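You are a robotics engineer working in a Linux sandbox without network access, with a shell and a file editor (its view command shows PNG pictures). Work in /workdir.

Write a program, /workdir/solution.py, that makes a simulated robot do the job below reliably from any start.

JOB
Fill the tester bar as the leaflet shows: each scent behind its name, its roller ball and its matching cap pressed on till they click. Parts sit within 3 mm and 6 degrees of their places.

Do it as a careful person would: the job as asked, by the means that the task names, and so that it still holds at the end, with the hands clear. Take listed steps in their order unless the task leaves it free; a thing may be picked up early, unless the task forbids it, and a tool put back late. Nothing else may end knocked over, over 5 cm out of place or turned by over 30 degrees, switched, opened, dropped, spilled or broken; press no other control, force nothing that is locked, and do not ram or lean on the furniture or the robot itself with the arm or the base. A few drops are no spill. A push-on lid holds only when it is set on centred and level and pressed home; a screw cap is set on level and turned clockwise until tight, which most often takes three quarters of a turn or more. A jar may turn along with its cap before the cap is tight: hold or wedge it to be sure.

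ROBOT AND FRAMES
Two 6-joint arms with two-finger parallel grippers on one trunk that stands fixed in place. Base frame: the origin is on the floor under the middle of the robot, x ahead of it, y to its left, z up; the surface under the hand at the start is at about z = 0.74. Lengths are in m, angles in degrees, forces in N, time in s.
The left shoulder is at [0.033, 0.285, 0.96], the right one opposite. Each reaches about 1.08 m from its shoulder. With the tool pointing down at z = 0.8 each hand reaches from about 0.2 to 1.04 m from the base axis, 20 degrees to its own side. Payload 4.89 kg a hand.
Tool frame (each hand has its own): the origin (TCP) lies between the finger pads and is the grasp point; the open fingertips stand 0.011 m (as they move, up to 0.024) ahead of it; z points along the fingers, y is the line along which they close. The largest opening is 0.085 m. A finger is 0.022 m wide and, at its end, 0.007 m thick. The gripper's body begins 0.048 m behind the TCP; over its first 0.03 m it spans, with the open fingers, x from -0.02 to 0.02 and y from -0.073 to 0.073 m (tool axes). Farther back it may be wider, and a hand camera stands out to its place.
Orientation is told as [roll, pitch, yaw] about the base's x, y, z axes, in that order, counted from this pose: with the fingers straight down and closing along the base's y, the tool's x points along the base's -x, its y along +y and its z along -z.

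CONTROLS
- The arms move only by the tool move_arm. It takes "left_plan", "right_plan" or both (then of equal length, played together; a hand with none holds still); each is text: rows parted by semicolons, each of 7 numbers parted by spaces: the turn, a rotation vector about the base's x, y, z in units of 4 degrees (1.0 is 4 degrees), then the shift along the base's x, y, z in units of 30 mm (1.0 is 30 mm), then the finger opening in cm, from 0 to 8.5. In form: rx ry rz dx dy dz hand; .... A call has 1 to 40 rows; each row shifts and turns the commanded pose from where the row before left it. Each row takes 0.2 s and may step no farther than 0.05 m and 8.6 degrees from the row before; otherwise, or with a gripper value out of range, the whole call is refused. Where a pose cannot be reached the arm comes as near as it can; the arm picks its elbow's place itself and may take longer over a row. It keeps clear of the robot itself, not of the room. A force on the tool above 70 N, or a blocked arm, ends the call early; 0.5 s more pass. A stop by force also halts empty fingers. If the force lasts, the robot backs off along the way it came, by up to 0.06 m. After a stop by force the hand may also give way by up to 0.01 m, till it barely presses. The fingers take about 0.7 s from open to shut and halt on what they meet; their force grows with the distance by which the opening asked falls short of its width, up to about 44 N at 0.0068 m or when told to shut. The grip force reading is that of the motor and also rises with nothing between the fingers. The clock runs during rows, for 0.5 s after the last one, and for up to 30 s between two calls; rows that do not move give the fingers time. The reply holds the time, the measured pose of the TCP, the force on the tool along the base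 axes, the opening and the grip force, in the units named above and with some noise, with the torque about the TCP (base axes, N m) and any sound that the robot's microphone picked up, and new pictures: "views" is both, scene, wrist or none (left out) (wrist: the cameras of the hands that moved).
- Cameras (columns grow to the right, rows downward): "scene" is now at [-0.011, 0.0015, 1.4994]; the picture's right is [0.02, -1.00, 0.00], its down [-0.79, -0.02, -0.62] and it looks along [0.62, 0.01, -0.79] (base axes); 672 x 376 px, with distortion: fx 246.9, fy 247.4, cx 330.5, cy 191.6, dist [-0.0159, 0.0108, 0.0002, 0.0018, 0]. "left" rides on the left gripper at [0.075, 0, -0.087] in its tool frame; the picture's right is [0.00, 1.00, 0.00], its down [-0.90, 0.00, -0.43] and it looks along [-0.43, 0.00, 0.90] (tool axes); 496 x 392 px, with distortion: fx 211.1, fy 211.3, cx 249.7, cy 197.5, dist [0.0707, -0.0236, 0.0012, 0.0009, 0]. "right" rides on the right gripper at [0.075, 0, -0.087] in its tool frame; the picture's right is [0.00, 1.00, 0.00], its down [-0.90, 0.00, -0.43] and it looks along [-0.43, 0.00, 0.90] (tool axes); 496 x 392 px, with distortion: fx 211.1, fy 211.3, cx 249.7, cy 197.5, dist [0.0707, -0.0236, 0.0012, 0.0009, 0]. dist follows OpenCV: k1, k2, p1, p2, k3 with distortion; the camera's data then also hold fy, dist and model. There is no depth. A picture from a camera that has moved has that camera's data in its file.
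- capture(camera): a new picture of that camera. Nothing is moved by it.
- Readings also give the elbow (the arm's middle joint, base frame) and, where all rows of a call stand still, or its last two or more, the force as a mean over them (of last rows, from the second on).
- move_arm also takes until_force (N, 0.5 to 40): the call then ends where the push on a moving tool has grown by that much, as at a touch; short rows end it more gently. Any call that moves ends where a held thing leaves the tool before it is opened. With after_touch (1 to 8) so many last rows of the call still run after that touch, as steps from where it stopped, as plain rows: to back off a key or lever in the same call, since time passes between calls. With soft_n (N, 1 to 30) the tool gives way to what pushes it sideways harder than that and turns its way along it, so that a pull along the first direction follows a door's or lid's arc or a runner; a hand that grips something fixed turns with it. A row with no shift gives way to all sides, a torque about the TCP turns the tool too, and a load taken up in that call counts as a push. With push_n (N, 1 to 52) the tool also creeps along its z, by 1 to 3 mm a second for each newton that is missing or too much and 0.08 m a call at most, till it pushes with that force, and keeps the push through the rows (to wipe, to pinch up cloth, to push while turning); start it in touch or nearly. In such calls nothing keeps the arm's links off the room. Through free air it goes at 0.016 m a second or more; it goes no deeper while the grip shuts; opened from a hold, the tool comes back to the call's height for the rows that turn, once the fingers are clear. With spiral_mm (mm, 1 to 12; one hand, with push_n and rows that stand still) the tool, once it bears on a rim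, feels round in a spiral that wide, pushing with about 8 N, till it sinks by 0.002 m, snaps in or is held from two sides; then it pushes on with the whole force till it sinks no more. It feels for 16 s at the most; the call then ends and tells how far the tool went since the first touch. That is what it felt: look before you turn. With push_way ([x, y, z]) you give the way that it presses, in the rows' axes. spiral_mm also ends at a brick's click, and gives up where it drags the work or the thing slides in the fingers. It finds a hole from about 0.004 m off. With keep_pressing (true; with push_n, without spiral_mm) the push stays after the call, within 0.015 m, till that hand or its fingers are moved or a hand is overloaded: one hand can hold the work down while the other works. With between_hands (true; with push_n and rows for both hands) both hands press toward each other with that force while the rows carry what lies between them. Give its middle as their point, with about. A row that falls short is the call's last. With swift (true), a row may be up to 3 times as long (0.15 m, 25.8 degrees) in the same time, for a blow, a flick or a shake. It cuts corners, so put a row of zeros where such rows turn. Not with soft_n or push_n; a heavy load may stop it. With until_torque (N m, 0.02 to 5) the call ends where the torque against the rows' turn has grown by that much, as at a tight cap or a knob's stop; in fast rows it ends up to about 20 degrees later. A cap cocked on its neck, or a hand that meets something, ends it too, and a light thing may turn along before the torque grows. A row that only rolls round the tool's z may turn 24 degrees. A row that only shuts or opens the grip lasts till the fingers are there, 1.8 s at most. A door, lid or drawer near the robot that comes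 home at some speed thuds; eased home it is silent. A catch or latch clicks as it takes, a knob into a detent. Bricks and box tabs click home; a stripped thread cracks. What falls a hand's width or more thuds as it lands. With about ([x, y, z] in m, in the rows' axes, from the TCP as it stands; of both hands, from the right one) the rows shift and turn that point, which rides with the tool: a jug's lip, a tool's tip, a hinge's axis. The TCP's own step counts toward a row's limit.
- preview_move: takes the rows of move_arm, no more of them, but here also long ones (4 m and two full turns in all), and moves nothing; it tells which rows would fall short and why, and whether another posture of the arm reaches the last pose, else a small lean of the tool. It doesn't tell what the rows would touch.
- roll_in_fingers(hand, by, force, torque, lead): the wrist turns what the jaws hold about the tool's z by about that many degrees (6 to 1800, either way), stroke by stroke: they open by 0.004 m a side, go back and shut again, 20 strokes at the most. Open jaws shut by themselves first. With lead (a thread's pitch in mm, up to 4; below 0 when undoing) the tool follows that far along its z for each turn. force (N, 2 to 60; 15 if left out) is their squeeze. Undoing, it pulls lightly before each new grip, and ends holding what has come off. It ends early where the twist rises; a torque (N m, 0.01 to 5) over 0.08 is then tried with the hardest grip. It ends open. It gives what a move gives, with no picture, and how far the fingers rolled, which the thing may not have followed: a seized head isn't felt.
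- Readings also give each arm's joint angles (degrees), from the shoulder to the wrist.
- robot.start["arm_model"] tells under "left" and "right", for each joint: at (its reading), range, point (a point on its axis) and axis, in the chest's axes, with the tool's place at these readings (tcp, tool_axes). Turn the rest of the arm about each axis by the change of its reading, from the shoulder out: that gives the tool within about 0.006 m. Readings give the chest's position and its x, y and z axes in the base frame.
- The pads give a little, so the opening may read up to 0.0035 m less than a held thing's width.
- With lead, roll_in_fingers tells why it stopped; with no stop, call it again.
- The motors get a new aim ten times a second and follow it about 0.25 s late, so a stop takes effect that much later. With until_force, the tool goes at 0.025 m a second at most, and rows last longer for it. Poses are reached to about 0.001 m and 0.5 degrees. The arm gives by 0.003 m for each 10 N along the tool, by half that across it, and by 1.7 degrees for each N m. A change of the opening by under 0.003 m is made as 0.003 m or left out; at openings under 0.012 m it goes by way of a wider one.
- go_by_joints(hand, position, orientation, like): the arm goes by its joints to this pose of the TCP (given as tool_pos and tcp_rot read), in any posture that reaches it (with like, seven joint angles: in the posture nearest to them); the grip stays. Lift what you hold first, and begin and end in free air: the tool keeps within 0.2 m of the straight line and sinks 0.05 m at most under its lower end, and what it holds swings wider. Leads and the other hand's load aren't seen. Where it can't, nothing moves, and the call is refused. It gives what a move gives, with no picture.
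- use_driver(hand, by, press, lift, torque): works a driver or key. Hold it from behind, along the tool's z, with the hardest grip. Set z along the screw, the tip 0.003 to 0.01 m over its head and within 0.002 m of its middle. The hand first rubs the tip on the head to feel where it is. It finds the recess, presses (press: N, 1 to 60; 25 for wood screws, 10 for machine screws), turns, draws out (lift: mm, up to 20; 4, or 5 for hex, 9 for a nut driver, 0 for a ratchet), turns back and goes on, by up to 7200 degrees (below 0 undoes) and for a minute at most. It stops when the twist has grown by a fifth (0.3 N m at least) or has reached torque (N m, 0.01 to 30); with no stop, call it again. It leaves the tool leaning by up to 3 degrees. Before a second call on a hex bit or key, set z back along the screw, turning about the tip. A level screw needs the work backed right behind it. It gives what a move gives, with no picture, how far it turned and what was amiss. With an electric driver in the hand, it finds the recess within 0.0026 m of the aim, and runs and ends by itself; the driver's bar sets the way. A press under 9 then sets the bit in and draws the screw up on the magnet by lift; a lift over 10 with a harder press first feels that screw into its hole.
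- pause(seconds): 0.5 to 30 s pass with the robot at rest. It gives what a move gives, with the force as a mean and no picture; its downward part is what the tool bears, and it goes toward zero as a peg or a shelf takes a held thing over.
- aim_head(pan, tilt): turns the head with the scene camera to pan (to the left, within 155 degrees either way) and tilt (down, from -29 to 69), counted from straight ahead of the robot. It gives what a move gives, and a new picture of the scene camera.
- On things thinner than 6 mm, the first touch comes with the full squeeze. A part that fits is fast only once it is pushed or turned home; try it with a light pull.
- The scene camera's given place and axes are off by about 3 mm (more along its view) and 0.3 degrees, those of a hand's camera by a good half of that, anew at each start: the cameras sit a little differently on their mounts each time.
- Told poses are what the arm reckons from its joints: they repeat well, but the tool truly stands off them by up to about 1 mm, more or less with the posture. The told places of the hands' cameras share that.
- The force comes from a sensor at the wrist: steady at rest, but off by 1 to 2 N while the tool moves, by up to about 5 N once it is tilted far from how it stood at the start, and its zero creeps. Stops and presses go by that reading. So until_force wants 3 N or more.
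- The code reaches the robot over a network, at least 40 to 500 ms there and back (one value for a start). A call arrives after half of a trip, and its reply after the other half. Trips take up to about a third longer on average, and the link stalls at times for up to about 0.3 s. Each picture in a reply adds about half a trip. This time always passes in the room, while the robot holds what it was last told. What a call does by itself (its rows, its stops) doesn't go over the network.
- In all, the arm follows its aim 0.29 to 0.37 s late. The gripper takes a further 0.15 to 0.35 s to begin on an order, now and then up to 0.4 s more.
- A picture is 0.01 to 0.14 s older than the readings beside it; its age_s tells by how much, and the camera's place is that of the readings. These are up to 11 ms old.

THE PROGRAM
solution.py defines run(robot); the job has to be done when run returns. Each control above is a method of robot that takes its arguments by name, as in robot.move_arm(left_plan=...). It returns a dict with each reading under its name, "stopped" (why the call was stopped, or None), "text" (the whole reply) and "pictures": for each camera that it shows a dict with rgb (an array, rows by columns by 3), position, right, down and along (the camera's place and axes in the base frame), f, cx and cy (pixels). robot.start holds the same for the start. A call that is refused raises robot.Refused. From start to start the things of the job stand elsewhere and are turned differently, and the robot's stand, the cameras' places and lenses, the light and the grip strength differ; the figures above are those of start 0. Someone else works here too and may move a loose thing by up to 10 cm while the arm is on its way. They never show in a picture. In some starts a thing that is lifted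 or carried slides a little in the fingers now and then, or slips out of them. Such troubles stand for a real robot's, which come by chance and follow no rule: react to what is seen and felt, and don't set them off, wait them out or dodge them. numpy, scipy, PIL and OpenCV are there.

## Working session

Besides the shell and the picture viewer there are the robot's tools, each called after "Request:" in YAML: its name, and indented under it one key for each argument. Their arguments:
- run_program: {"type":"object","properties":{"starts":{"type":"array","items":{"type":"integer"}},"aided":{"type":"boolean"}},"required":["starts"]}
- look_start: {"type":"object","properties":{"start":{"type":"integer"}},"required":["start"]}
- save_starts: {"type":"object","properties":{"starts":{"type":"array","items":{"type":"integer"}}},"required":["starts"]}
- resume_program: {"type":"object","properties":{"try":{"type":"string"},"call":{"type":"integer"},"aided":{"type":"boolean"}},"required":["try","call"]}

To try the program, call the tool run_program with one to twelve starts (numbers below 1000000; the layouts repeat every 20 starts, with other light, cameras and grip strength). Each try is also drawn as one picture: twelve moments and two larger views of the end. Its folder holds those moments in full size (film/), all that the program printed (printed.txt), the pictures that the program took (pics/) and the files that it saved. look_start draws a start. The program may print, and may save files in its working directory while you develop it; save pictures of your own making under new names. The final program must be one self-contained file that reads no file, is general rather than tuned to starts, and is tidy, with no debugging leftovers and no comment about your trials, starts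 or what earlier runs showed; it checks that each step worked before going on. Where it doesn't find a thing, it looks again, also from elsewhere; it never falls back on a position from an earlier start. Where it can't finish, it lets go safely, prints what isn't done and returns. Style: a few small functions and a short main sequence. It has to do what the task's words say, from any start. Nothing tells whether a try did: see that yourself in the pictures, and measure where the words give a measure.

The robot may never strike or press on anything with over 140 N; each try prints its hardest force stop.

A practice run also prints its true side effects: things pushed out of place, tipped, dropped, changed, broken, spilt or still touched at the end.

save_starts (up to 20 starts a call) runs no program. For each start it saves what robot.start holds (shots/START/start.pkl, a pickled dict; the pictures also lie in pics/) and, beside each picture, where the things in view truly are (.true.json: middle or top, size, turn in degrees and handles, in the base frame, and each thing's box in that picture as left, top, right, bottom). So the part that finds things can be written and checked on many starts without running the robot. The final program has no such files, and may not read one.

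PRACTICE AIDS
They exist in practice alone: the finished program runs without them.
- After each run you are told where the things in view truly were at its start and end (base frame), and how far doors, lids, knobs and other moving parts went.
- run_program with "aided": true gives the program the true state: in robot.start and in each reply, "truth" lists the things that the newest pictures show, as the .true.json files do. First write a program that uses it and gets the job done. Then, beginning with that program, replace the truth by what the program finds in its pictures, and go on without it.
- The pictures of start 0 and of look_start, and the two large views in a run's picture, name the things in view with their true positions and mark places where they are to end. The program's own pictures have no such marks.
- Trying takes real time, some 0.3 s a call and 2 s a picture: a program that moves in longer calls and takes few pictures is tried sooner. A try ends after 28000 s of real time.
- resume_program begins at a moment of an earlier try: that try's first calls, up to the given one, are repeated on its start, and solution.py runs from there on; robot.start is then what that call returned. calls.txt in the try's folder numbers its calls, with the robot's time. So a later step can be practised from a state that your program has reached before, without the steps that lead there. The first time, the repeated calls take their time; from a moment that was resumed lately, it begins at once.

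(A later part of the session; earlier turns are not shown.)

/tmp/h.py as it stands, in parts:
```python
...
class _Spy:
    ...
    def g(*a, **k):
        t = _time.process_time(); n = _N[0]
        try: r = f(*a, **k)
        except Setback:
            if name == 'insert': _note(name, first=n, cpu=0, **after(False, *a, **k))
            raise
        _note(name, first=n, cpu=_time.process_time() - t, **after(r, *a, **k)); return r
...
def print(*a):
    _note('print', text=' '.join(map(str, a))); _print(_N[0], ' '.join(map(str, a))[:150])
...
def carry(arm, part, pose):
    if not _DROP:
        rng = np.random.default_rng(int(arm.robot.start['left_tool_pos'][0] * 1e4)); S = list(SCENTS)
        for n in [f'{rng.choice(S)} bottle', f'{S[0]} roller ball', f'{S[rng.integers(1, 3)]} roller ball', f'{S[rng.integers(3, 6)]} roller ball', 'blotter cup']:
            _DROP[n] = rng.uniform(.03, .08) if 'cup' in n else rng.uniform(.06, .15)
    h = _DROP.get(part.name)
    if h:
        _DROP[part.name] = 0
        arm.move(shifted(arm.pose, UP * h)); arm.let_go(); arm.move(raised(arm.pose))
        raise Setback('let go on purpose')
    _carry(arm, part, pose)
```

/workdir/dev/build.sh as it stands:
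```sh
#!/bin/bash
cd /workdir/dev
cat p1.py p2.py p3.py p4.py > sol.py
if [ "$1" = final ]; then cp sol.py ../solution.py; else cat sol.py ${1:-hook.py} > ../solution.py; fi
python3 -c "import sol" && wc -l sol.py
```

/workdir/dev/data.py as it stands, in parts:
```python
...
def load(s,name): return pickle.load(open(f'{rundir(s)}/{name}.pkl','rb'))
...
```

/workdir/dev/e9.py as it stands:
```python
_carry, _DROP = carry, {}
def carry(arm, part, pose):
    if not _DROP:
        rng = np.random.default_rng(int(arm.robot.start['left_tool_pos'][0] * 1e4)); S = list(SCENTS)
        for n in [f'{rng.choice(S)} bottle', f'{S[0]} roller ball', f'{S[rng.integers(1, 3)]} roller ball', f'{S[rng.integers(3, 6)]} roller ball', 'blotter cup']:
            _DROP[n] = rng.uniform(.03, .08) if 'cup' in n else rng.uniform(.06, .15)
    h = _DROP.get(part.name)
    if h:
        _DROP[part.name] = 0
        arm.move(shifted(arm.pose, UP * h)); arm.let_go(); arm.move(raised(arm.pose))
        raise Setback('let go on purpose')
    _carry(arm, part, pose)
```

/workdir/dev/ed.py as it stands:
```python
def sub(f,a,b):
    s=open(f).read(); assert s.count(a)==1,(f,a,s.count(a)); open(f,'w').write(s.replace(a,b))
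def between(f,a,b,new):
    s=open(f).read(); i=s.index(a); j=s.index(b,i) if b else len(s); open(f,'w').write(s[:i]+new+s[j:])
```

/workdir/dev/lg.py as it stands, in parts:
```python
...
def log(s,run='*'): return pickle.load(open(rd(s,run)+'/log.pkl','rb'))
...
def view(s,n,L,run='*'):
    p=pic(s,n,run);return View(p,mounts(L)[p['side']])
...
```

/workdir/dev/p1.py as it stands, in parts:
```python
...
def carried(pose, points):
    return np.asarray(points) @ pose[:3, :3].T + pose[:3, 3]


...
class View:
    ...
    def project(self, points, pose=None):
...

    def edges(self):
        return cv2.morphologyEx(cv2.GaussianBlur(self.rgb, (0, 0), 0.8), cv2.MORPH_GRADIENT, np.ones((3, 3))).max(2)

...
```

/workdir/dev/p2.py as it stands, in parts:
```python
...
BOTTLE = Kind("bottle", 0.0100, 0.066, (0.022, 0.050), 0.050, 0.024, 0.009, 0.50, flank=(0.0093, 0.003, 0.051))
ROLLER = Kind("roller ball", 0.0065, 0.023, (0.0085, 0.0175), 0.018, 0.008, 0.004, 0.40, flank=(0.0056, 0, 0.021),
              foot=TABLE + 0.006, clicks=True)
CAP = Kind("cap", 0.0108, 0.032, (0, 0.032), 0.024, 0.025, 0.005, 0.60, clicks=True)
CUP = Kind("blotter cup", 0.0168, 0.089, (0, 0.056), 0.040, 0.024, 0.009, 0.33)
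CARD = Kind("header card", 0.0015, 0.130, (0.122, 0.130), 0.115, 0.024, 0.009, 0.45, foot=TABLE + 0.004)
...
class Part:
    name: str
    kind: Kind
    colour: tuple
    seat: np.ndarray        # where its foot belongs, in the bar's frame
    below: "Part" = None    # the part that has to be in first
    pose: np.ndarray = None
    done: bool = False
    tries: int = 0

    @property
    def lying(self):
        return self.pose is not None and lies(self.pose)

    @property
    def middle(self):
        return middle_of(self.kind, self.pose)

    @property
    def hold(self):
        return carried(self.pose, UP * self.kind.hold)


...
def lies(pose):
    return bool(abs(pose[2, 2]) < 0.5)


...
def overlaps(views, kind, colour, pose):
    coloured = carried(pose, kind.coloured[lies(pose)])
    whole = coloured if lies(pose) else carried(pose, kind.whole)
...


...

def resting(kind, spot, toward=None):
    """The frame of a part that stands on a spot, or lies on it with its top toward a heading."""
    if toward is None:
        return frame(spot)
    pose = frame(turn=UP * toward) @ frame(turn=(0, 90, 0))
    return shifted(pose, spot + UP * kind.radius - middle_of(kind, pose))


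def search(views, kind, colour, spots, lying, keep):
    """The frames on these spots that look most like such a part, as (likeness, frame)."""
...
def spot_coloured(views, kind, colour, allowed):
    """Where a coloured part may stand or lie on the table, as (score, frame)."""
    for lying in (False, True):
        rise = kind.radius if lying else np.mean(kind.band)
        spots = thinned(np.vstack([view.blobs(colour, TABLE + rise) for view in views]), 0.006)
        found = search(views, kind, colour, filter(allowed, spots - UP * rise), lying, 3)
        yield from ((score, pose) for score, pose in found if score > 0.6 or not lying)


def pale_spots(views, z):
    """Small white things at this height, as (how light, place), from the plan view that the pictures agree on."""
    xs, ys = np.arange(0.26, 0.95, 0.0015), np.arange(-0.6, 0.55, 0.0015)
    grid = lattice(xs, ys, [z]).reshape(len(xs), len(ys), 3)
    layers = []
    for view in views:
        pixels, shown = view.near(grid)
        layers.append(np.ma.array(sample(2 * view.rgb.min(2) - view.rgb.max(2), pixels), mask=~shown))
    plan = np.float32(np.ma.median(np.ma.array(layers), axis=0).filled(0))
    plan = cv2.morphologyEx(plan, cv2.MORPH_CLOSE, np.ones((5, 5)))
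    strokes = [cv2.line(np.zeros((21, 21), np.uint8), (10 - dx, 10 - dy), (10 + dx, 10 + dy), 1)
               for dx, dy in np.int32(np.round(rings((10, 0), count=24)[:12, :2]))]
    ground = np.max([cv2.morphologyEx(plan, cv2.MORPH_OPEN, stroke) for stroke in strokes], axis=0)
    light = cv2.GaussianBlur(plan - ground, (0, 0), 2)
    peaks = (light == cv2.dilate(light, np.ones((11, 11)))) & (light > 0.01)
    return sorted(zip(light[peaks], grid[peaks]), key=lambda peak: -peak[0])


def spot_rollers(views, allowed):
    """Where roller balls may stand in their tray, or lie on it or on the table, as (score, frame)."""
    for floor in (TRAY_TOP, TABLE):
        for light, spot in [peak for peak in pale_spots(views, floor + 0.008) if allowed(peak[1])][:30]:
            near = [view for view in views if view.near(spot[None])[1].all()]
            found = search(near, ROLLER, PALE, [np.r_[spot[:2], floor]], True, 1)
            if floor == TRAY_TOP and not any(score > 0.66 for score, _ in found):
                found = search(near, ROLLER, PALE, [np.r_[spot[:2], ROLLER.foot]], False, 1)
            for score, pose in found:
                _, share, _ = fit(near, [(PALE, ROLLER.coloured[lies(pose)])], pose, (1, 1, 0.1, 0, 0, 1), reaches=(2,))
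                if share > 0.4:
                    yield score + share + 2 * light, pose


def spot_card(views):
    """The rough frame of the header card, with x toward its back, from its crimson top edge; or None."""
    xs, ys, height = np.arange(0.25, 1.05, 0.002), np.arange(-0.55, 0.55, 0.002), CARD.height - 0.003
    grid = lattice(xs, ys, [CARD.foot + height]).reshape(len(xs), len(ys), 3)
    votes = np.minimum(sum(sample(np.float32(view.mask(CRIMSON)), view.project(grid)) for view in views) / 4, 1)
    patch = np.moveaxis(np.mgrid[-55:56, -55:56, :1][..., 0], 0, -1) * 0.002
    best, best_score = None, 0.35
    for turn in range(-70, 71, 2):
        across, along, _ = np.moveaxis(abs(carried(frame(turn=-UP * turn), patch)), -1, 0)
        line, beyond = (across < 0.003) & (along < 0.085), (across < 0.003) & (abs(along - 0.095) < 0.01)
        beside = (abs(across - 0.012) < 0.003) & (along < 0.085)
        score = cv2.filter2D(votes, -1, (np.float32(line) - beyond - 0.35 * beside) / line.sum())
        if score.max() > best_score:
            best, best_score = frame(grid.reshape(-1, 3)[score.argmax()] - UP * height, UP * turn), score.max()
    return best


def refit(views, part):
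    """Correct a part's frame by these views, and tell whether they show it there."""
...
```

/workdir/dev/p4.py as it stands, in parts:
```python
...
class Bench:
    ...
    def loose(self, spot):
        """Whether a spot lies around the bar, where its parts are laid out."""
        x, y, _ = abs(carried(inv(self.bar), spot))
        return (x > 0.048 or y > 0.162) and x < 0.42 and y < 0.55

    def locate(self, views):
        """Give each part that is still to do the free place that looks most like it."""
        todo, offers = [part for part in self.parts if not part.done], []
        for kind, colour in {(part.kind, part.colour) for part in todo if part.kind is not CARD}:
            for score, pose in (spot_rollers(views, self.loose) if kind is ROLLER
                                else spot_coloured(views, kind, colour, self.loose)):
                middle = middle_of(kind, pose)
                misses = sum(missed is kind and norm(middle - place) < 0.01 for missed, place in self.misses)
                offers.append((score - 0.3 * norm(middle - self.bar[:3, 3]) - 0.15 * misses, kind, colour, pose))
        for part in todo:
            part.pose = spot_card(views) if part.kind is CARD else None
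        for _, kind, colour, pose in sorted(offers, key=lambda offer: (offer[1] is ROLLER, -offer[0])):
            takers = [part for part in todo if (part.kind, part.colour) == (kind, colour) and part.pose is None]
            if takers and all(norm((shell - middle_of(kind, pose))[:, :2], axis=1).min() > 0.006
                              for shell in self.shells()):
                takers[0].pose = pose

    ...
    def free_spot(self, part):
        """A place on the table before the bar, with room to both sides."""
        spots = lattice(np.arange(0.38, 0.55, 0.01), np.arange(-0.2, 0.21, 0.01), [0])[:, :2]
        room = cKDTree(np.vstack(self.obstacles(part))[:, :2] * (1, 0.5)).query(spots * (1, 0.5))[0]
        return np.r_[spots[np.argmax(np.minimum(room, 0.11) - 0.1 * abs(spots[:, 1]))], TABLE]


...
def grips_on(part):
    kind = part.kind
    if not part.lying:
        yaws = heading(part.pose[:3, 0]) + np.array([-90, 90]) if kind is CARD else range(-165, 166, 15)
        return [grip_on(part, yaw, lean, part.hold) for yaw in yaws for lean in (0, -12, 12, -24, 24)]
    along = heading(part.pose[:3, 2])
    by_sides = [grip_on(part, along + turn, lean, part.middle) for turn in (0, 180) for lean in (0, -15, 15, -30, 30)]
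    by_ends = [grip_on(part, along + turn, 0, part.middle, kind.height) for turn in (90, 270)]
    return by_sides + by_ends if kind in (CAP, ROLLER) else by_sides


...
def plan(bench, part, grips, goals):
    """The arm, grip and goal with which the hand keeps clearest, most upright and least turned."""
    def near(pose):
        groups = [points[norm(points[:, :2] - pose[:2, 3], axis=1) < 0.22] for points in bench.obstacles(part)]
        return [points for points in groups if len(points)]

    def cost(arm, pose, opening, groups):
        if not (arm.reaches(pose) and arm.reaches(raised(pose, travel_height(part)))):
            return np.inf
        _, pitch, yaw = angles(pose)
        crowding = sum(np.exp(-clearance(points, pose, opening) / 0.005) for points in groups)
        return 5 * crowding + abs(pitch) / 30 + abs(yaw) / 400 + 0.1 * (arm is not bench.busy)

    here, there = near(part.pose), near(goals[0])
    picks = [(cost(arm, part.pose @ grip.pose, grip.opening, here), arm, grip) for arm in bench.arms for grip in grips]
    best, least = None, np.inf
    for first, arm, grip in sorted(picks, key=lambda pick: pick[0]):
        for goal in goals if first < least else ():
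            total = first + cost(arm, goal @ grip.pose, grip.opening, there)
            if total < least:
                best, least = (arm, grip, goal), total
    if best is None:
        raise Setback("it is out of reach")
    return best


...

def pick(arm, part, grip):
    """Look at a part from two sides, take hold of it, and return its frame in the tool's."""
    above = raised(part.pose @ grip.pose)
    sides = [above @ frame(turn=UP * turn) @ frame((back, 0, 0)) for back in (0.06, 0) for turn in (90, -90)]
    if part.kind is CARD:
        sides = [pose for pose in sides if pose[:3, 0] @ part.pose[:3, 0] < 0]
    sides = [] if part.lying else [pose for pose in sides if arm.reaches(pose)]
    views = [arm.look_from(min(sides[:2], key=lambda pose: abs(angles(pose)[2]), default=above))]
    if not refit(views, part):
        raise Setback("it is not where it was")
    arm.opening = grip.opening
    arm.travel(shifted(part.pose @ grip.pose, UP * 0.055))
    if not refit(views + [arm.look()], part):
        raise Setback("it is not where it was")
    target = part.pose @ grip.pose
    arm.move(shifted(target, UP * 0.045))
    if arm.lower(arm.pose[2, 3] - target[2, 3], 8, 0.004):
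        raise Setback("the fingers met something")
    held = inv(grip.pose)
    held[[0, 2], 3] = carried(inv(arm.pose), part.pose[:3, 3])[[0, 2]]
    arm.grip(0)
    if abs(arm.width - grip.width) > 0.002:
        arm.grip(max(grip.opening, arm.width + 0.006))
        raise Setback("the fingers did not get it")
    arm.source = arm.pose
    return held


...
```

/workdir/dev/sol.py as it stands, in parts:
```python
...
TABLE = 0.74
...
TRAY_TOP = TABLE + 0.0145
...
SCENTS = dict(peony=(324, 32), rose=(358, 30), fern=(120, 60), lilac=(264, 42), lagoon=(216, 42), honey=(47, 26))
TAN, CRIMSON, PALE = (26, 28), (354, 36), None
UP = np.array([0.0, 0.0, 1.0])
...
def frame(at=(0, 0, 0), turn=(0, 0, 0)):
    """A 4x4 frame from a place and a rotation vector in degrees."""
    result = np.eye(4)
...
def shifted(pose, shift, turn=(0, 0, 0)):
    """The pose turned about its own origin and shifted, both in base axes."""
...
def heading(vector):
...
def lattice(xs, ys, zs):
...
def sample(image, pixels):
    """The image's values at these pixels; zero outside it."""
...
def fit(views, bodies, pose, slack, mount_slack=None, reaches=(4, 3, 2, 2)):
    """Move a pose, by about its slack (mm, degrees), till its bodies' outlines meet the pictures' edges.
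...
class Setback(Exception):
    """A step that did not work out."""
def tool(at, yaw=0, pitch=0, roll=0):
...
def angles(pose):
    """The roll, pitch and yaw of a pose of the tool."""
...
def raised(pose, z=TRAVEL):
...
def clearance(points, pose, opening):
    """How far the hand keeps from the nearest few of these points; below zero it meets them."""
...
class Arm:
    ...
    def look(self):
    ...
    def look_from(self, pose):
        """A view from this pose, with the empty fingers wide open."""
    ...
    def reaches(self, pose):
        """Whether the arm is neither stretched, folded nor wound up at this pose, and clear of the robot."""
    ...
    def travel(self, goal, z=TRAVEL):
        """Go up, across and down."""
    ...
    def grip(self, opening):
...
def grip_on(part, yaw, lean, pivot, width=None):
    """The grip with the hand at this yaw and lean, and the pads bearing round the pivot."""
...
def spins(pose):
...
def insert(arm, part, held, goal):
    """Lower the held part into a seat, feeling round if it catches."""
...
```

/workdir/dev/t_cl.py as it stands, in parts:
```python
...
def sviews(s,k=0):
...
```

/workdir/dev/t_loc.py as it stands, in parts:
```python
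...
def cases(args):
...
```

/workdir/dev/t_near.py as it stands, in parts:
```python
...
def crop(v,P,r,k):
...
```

```bash
cd /workdir/dev; cat > t_free.py <<'E'
from lg import *
class A(Arm):
    def __init__(s,sg): s.sign=sg
arms=[A(1),A(-1)]
ok=lambda a,P:a.reaches(P) and a.reaches(raised(P))
for x in np.arange(.34,.60,.02):
    o=''
    for y in np.arange(.24,-.25,-.02):
        sp=np.array([x,y,TABLE]);good=True;views=True
        for kind in (CAP,ROLLER,BOTTLE,CUP):
            for t in (90,-90,80,-80,100,-100):
                p=Part('',kind,None,None,pose=resting(kind,sp,t));g=grip_on(p,t,50,p.hold)
                good&=any(ok(a,p.pose@g.pose) and any(ok(a,G@g.pose) for G in spins(frame(sp))) for a in arms)
                back,rise=(.075,.13) if kind is CAP else (0,.085)
                views&=all(ok(a,tool(p.middle-back*p.pose[:3,2]+UP*rise,t)) for a in arms)
        o+='#' if good and views else 'g' if good else 'v' if views else '.'
    print('%.2f'%x,o)
E
python3 t_free.py; python3 - <<'E'
import sys;sys.path.insert(0,'/workdir/dev')
from lg import *
import os
o=[]
for s in (40,41,42,43,44,45,48,49,50,52,53,54,55,57,70,71,74,76,78):
    o+=[(s,*e['release'][:2,3].round(2).tolist(),round(e['gaps'][1],2)) for e in log(s) if e['tag']=='plan' and abs(angles(e['grasp'])[1]-50)<1][:1]
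print(o)
E
```

```text
0.34 .........vvvvvvv.........
0.36 ..vvvvvvvvvvvvvvvvvvvvv..
0.38 vvvvvvv###########vvvvvvv
0.40 vvvvvvv###########vvvvvvv
0.42 vvvvvvv###########vvvvvvv
0.44 vvvvvv#############vvvvvv
0.46 vvv###################vvv
0.48 #########################
0.50 #########################
0.52 #########################
0.54 g#######################g
0.56 g#######################g
0.58 gg#####################gg
[(40, 0.32, -0.24, np.float64(0.16)), (41, 0.34, 0.1, np.float64(0.13)), (42, 0.4, 0.0, np.float64(0.1)), (43, 0.39, -0.0, np.float64(0.13)), (44, 0.36, -0.14, np.float64(0.12)), (45, 0.37, -0.06, np.float64(0.13)), (48, 0.36, 0.1, np.float64(0.16)), (49, 0.36, 0.0, np.float64(0.17)), (50, 0.41, 0.0, np.float64(0.11)), (52, 0.36, 0.0, np.float64(0.15)), (54, 0.36, 0.0, np.float64(0.12)), (55, 0.36, 0.0, np.float64(0.14)), (57, 0.36, 0.0, np.float64(0.16)), (70, 0.41, 0.0, np.float64(0.11)), (71, 0.36, 0.0, np.float64(0.16)), (74, 0.36, 0.0, np.float64(0.12)), (76, 0.36, 0.0, np.float64(0.15)), (78, 0.36, 0.0, np.float64(0.15))]
```

```bash
cd /workdir/dev; python3 - <<'E'
from ed import *
sub('p2.py','def resting(kind','''def outlined(views, kind, colour, pose):
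    """The share of such a part's outline that meets an edge in these views."""
    return fit(views, [(colour, kind.coloured[lies(pose)])], pose, (1, 1, 0.1, 0, 0, 1), reaches=(2,))[1]


def resting(kind''')
sub('p2.py','''        found = search(views, kind, colour, filter(allowed, spots - UP * rise), lying, 3)
        yield from ((score, pose) for score, pose in found if score > 0.6 or not lying)
''','''        for score, pose in search(views, kind, colour, filter(allowed, spots - UP * rise), lying, 4):
            best = [views[i] for i in np.argsort(-overlaps(views, kind, colour, pose))[:8]]
            if score > 0.6 or not lying:
                yield score + 0.5 * outlined(best, kind, colour, pose) - 0.08 * (lying and kind is not CAP), pose
''')
between('p2.py','def spot_rollers','def spot_card','''def spot_rollers(views, allowed):
    """Where roller balls may stand in their tray, or lie on it or on the table, as (score, frame)."""
    for floor in (TRAY_TOP, TABLE):
        for light, spot in [peak for peak in pale_spots(views, floor + 0.008) if allowed(peak[1])][:30]:
            near = [view for view in views if view.near(spot[None])[1].all()]
            found = search(near, ROLLER, PALE, [np.r_[spot[:2], floor]], True, 1)
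            if floor == TRAY_TOP and not any(score > 0.66 for score, _ in found):
                found = search(near, ROLLER, PALE, [np.r_[spot[:2], ROLLER.foot]], False, 1)
            for score, pose in found:
                if (share := outlined(near, ROLLER, PALE, pose)) > 0.45:
                    yield score + share + 2 * light, pose


''')
sub('p2.py','''    plan = np.float32(np.ma.median(np.ma.array(layers), axis=0).filled(0))
''','''    layers = np.ma.array(layers)
    plan = np.float32(np.ma.median(layers, axis=0).filled(0))
''')
sub('p2.py','& (light > 0.01)','& (light > 0.01) & (layers.count(0) >= 6)')
sub('p2.py','''    @property
    def middle(self):''','''    @property
    def faint(self):
        """A white roller ball hardly shows when it stands on the table, so it is taken where the hand stood it."""
        return self.kind is ROLLER and not self.lying and self.pose[2, 3] < TABLE + 0.002

    @property
    def middle(self):''')
sub('p4.py','return (x > 0.048 or y > 0.162) and x < 0.42 and y < 0.55','return (x > 0.048 or y > 0.162) and x < 0.42 and y < 0.55 and spot[0] > 0.27')
sub('p4.py','''np.arange(-0.2, 0.21, 0.01), [0])[:, :2]
''','''np.arange(-0.2, 0.21, 0.01), [0])[:, :2]
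        spots = spots[(abs(spots[:, 1]) < 0.095) | (spots[:, 0] > 0.485)]
''')
sub('p4.py','"""A place on the table before the bar, with room to both sides."""','"""A place on the table before the bar, with room to both sides, that a leaning hand can reach."""')
sub('p4.py','''        yaws = heading(part.pose[:3, 0]) + np.array([-90, 90]) if kind is CARD else range(-165, 166, 15)
''','''        crosswise = heading(part.pose[:3, 0]) + np.array([-90, 90])
        yaws = crosswise if kind is CARD or part.faint else range(-165, 166, 15)
''')
sub('p4.py','''        crowding = sum(np.exp(-clearance(points, pose, opening) / 0.005) for points in groups)
        return 5 * crowding + abs(pitch)''','''        gaps = np.array([clearance(points, pose, opening) for points in groups])
        crowding = np.exp(-gaps / 0.005).sum() if all(gaps > -0.005) else np.inf
        return 5 * crowding + abs(pitch)''')
sub('p4.py','raise Setback("it is out of reach")','raise Setback("no hand can get at it")')
between('p4.py','def pick(','    target = part.pose','''def side_view(arm, part, above):
    """A view of a part from across the way that the hand will come to it."""
    sides = [above @ frame(turn=UP * turn) @ frame((back, 0, 0)) for back in (0.06, 0) for turn in (90, -90)]
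    if part.kind is CARD:
        sides = [pose for pose in sides if pose[:3, 0] @ part.pose[:3, 0] < 0]
    sides = [] if part.lying else [pose for pose in sides if arm.reaches(pose)]
    return arm.look_from(min(sides[:2], key=lambda pose: abs(angles(pose)[2]), default=above))


def pick(arm, part, grip):
    """Look at a part from two sides, take hold of it, and return its frame in the tool's."""
    views = [] if part.faint else [side_view(arm, part, raised(part.pose @ grip.pose))]
    if views and not refit(views, part):
        raise Setback("it is not where it was")
    arm.opening = grip.opening
    arm.travel(shifted(part.pose @ grip.pose, UP * 0.055))
    if views and not refit(views + [arm.look()], part):
        raise Setback("it is not where it was")
''')
E
./build.sh; (timeout 570 python3 t_loc.py 76 76:2 70:10 70:11 74:9 74:8 48:1 54:1 67 71 78 55 > /tmp/l1.txt 2>&1 & timeout 570 python3 t_loc.py 70 74 40 41 42 43 44 45 49 53 57 > /tmp/l2.txt 2>&1; wait; cat /tmp/l1.txt /tmp/l2.txt | sed 's/header card S [^|]*//')
```

```text
1032 sol.py
76 46s 
76:2 27s 
70:10 25s (peony roller ball lying ok 1) | fern roller ball NONE | blotter cup S [ 0.349 -0.191  0.784] ? 8 (0.784, 0) | 
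70:11 32s (peony roller ball lying ok 2) | fern roller ball NONE | 
74:9 28s honey roller ball NONE | 
74:8 27s honey roller ball NONE | 
48:1 27s honey roller ball L [ 0.443 -0.1    0.747] ? 206 (0.757, 0) | 
54:1 7s (blotter cup lying ok 32) | 
67 45s lilac roller ball S [ 0.611 -0.378  0.758] ? 47 (0.757, 0) | 
71 46s 
78 44s lagoon bottle NONE | 
55 57s 
70 47s 
74 47s 
40 46s 
41 46s 
42 44s 
43 43s 
44 44s 
45 44s 
49 44s 
53 45s 
57 44s 
```

```bash
cd /workdir/dev; cat > t_b.py <<'E'
from t_loc import *
from t_near import crop
L=log(78);print([(e['call'],None if e['parts'].get('lagoon bottle') is None else e['parts']['lagoon bottle'][:3,3].round(3)) for e in L if e['tag']=='survey'][:4])
rows=[]
for s,k,c,xy in ((78,0,'lagoon',(.821,.154)),(78,1,'lagoon',(.821,.154)),(76,0,'lilac',(.823,.292)),(71,0,'peony',(.883,.024)),(74,0,'peony',(.874,.235))):
    e,W=sviews(s,k);P=frame((*xy,TABLE));ov=overlaps(W,BOTTLE,SCENTS[c],P);print(s,k,np.sort(ov[ov>=0])[::-1].round(2))
    if len(rows)<3: rows.append(np.hstack([crop(W[i],P[:3,3]+UP*.035,35,2) for i in np.argsort(-ov)[:10]]))
cv2.imwrite('/tmp/a.png',np.vstack(rows))
E
python3 t_b.py
```

```text
[(99, None), (183, array([0.82 , 0.154, 0.74 ])), (352, None), (434, None)]
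78 0 [0.88 0.83 0.79 0.78 0.52 0.12 0.   0.   0.   0.   0.   0.   0.   0.   0.   0.   0.  ]
78 1 [0.91 0.9  0.88 0.86 0.85 0.84 0.83 0.8  0.74 0.67 0.5  0.35 0.3  0.   0.   0.   0.   0.   0.   0.   0.  ]
76 0 [0.91 0.85 0.83 0.68 0.66 0.56 0.56 0.38 0.34 0.   0.   0.   0.   0.   0.   0.   0.  ]
71 0 [0.83 0.8  0.8  0.77 0.77 0.77 0.77 0.77 0.75 0.73 0.73 0.72 0.29 0.23 0.08 0.04]
74 0 [0.88 0.82 0.8  0.79 0.79 0.78 0.77 0.77 0.77 0.76 0.75 0.75 0.74 0.73 0.68 0.65]
```

View /tmp/a.png

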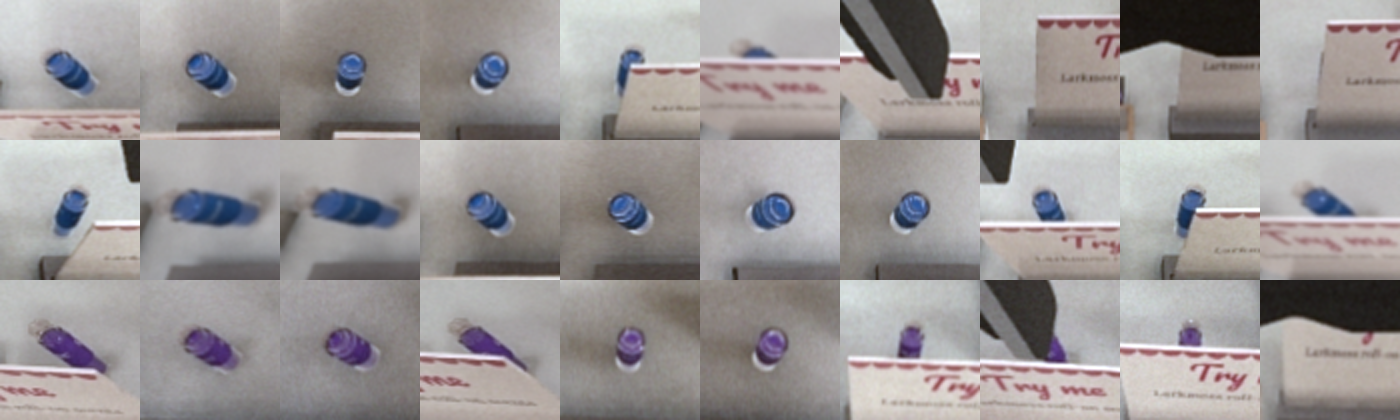

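```bash
cd /workdir/dev; python3 - <<'E'
from ed import *
sub('p1.py','''    def edges(self):''','''    def hide(self, body):
        """Leave what a convex body covers out of account."""
        cv2.fillConvexPoly(self.clear, cv2.convexHull(np.int32(self.project(body))), 0)

    def edges(self):''')
sub('p4.py','''        for part in todo:
            part.pose = spot_card(views) if part.kind is CARD else None
''','')
sub('p4.py','''offers = [part for part in self.parts if not part.done], []
''','''offers = [part for part in self.parts if not part.done], []
        for part in todo:
            part.pose = spot_card(views) if part.kind is CARD else None
            for view in views if part.pose is not None else ():
                view.hide(carried(part.pose, CARD.shell))
''')
E
./build.sh; sed -i 's/^    b=B0();b.bar=bar;T=truth_of(L,e\[.first.\],e\[.call.\])$/&;C=spot_card(W);[v.hide(carried(C,CARD.shell)) for v in W]/' t_cand.py; grep -c hide t_cand.py
(timeout 575 python3 t_cand.py /tmp/c1.pkl 40 41 42 43 44 45 48 49 50 52 53 54 76 & timeout 575 python3 t_cand.py /tmp/c2.pkl 55 57 60 61 62 63 66 67 70 71 74 78 76:2; wait)
```

```text
1038 sol.py
1
40 55 41 57 42 60 43 61 44 62 45 63 48 66 49 67 50 70 52 71 53 74 54 78 76 76:2 
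```

```bash
cd /workdir/dev; python3 t_cand2.py | grep -v "^top\|^sc \|^sc+sh\|^sc+.3\|^sc+.5sh " | cut -c1-330
```

```text
bottle true 154 sc [0.98 1.05 1.24 1.42 1.44] top8 [0.51 0.75 0.89 0.96 0.97] sh [0.39 0.46 0.67 0.92 0.94]
bottle false on a part 307 sc [0.58 0.64 0.83 0.95 1.  ] top8 [0.31 0.55 0.68 0.75 0.78] sh [0.16 0.22 0.42 0.56 0.66]
bottle false other 221 sc [0.58 0.62 0.73 0.93 1.  ] top8 [0.23 0.31 0.55 0.73 0.79] sh [0.06 0.09 0.24 0.5  0.67]
cap true 150 sc [1.05 1.1  1.28 1.41 1.43] top8 [0.69 0.82 0.91 0.94 0.95] sh [0.52 0.59 0.77 0.97 1.  ]
cap false on a part 422 sc [0.7  0.75 0.89 1.06 1.23] top8 [0.36 0.54 0.7  0.78 0.81] sh [0.18 0.25 0.42 0.63 0.85]
cap false other 233 sc [0.64 0.69 0.8  1.3  1.42] top8 [0.38 0.48 0.64 0.89 0.94] sh [0.07 0.13 0.27 0.77 0.99]
blotter cup true 30 sc [0.77 0.84 1.08 1.18 1.24] top8 [0.26 0.39 0.78 0.84 0.88] sh [0.34 0.42 0.57 0.71 0.74]
blotter cup false on a part 82 sc [0.4  0.41 0.54 0.81 0.85] top8 [0.32 0.36 0.45 0.74 0.76] sh [0.06 0.09 0.18 0.39 0.4 ]
blotter cup false other 22 sc [0.37 0.39 0.44 0.49 0.51] top8 [0.1  0.1  0.33 0.43 0.44] sh [0.04 0.05 0.15 0.21 0.23]
[('41', 'lilac cap'), ('48', 'honey cap'), ('76', 'honey cap'), ('60', 'lagoon cap'), ('61', 'lagoon cap'), ('61', 'honey cap'), ('62', 'lagoon cap'), ('62', 'honey cap'), ('63', 'lagoon cap'), ('63', 'honey cap'), ('66', 'lagoon cap'), ('66', 'honey cap'), ('67', 'honey cap'), ('74', 'honey cap'), ('76:2', 'honey cap')]
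[0.82 0.29 0.78] False 1.14 [0.88 0.85 0.84 0.84 0.67 0.62 0.56 0.39] 8 0.58 True
[0.79 0.4  0.78] False 0.79 [0.74 0.69 0.68 0.67 0.64 0.62 0.6  0.58] 10 0.21 False
[0.79 0.54 0.78] False 0.77 [0.71 0.69 0.65 0.62 0.46 0.45 0.42 0.  ] 7 0.21 False
[ 0.68 -0.09  0.78] False 0.62 [0.7  0.63 0.6  0.57 0.48 0.48 0.43 0.4 ] 20 0.22 False
[ 0.7  -0.09  0.75] True 0.83 [0.76 0.66 0.66 0.66 0.66 0.65 0.65 0.64] 23 0.51 False
[0.8  0.4  0.75] True 0.64 [0.63 0.62 0.6  0.6  0.56 0.54 0.43 0.4 ] 10 0.24 False
----
  owner lead [(0.0, '49', 'rose bottle', False, 'peony bottle'), (0.1, '40', 'rose bottle', False, 'peony bottle'), (0.13, '66', 'rose bottle', False, 'peony bottle'), (0.16, '60', 'rose bottle', False, 'peony bottle'), (0.17, '70', 'honey cap', False, 'honey bottle')]
  owner lead [(0.04, '49', 'rose bottle', False, 'peony bottle'), (0.11, '40', 'rose bottle', False, 'peony bottle'), (0.15, '66', 'rose bottle', False, 'peony bottle'), (0.16, '60', 'rose bottle', False, 'peony bottle'), (0.17, '70', 'honey cap', False, 'honey bottle')]
sc+.5sh-L other [(0.36, '60', 'lagoon bottle', False), (0.38, '78', 'lilac bottle', False), (0.4, '42', 'lilac cap', True), (0.4, '43', 'peony bottle', False)]
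sc+.5sh-L same [(0.26, '60', 'fern bottle', False), (0.36, '50', 'lagoon cap', True), (0.36, '61', 'lilac cap', True), (0.36, '63', 'lilac cap', False)]
sc+.5sh-L diff [(0.01, '43', 'peony bottle', False), (0.07, '66', 'peony bottle', False), (0.15, '49', 'peony bottle', False), (0.15, '52', 'peony bottle', False)]
  owner lead [(0.0, '49', 'rose bottle', False, 'peony bottle'), (0.1, '40', 'rose bottle', False, 'peony bottle'), (0.13, '66', 'rose bottle', False, 'peony bottle'), (0.16, '60', 'rose bottle', False, 'peony bottle'), (0.17, '70', 'honey cap', False, 'honey bottle')]
=====
bottle true [1.18 1.23 1.25 1.25 1.25 1.25] false [('62', 1.27, [0.71, -0.19]), ('61', 1.26, [0.69, 0.01]), ('61', 1.25, [0.69, 0.01]), ('76', 1.25, [0.71, 0.08]), ('61', 1.24, [0.68, -0.09]), ('63', 1.22, [0.67, -0.01]), ('61', 1.21, [0.7, 0.01])]
cap true [1.3  1.32 1.37 1.37 1.38 1.39] false [('78', 1.16, [0.8, 0.41]), ('55', 1.13, [0.86, 0.35]), ('55', 1.12, [0.86, 0.3]), ('55', 1.11, [0.86, 0.47]), ('78', 1.11, [0.8, 0.46]), ('40', 1.1, [0.76, 0.52]), ('78', 1.09, [0.8, 0.25])]
blotter cup true [0.94 1.02 1.13 1.14 1.16 1.2 ] false [('63', 0.63, [0.87, -0.3]), ('57', 0.59, [0.88, -0.35]), ('76', 0.58, [0.7, 0.09]), ('71', 0.55, [0.86, -0.43]), ('76:2', 0.55, [0.88, -0.18]), ('61', 0.55, [0.8, -0.35]), ('76:2', 0.55, [0.7, 0.08])]
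```

```bash
cd /workdir/dev; cat > t_hue.py <<'E'
from t_loc import *
R=pickle.load(open('/tmp/c1.pkl','rb'))+pickle.load(open('/tmp/c2.pkl','rb'));o=[]
for a,L,e,W,todo,bar in cases(sys.argv[1:]):
    Q=[r for r in R if r['a']==a and r['name'].split()[0] in('peony','rose')];row=[a]
    for t in [r for r in Q if r['ok']]:
        kind=BOTTLE if t['kind']=='bottle' else CAP;col=SCENTS[t['name'].split()[0]]
        x=[r['sc'] for r in Q if r['kind']==t['kind'] and r['name']!=t['name'] and norm((r['m']-t['m'])[:2])<.01]
        px=[sample(v.rgb,v.project(t['m'][None]+lattice((-.003,0,.003),(-.003,0,.003),[0]))) for v in W if v.near(t['m'][None])[1].all()]
        h=np.median([(cv2.cvtColor(np.float32(np.median(p,0))[None,None],cv2.COLOR_RGB2HSV)[0,0,0]+180)%360+180 for p in px])
        row.append(f"{t['name'][0]}{t['kind'][0]} {t['sc']:.2f}/{max(x,default=0):.2f} h{h:.0f}")
    print(*row,sep=' | ')
E
python3 t_hue.py 40 41 42 43 44 45 48 49 50 52 53 54 76 55 57 60 61 62 63 66 67 70 71 74 78
```

```text
40 | pb 1.09/0.97 h335 | pc 1.27/0.00 h328 | rb 1.41/0.00 h359 | rc 1.38/0.00 h359
41 | pb 1.21/0.00 h334 | pc 1.23/0.00 h327 | rb 1.42/0.00 h359 | rc 1.41/0.00 h358
42 | pb 1.03/0.00 h337 | pc 1.06/0.00 h331 | rb 1.31/0.00 h359 | rc 1.31/0.00 h358
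43 | pb 0.98/0.00 h335 | pc 1.12/0.00 h329 | rb 1.31/0.00 h360 | rc 1.26/0.00 h359
44 | pb 1.08/0.00 h335 | pc 1.11/0.00 h329 | rb 1.39/0.00 h360 | rc 1.34/0.00 h358
45 | pb 1.05/0.00 h335 | pc 1.09/0.00 h333 | rb 1.37/0.00 h360 | rc 1.39/0.00 h356
48 | pb 1.11/0.00 h335 | pc 1.18/0.00 h331 | rb 1.37/0.00 h359 | rc 1.33/0.00 h358
49 | pb 1.02/0.94 h336 | pc 1.14/0.00 h333 | rb 1.29/0.00 h360 | rc 1.36/0.00 h358
50 | pb 1.19/0.00 h333 | pc 1.17/0.00 h330 | rb 1.38/0.00 h359 | rc 1.35/0.00 h358
52 | pb 1.13/0.00 h335 | pc 1.20/0.00 h332 | rb 1.42/0.00 h359 | rc 1.38/0.00 h358
53 | pb 1.04/0.00 h335 | pc 1.14/0.00 h333 | rb 1.32/0.00 h359 | rc 1.32/0.00 h358
54 | pb 1.07/0.00 h334 | pc 1.25/0.00 h326 | rb 1.39/0.00 h359 | rc 1.36/0.00 h357
76 | pb 1.14/0.83 h336 | pc 1.16/0.00 h329 | rb 1.38/0.00 h360 | rc 1.41/0.00 h358
55 | pb 1.07/0.00 h335 | pc 1.13/0.00 h329 | rb 1.42/0.00 h359 | rc 1.32/0.00 h359
57 | pb 1.04/0.00 h336 | pc 1.12/0.00 h334 | rb 1.43/0.00 h359 | rc 1.35/0.00 h358
60 | pb 1.06/0.90 h336 | pc 1.23/0.00 h327 | rb 1.39/0.00 h359 | rc 1.34/0.00 h358
61 | pb 1.17/0.00 h333 | pc 1.25/0.00 h327 | rb 1.41/0.00 h359 | rc 1.35/0.00 h358
62 | pb 1.12/0.00 h335 | pc 1.09/0.00 h331 | rb 1.40/0.00 h359 | rc 1.36/0.00 h359
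63 | pb 1.07/0.00 h336 | pc 1.20/0.00 h330 | rb 1.39/0.00 h359 | rc 1.39/0.00 h359
66 | pb 1.02/0.85 h337 | pc 1.20/0.00 h330 | rb 1.38/0.00 h359 | rc 1.41/0.00 h357
67 | pb 1.02/0.00 h336 | pc 1.22/0.00 h327 | rb 1.37/0.00 h359 | rc 1.27/0.00 h358
70 | pb 1.12/0.00 h334 | pc 1.12/0.00 h331 | rb 1.36/0.00 h359 | rc 1.39/0.00 h359
71 | pb 1.14/0.00 h333 | pc 1.10/0.00 h332 | rb 1.42/0.00 h358 | rc 1.32/0.00 h358
74 | pb 1.12/0.00 h333 | pc 1.27/0.00 h326 | rb 1.37/0.00 h358 | rc 1.37/0.00 h357
78 | pb 1.13/0.00 h334 | pc 1.22/0.00 h328 | rb 1.38/0.00 h360 | rc 1.34/0.00 h359
```

```bash
cd /workdir/dev; sed -i "s/, f'{S\[rng.integers(1, 3)\]} roller ball'//" e9.py; cat hook.py e9.py > /tmp/h.py; ./build.sh /tmp/h.py; du -sh ../runs; df -h /workdir | tail -1
```

```text
1038 sol.py
2.9G	../runs
/dev/vda        252G  4.3G   77G   6% /
```

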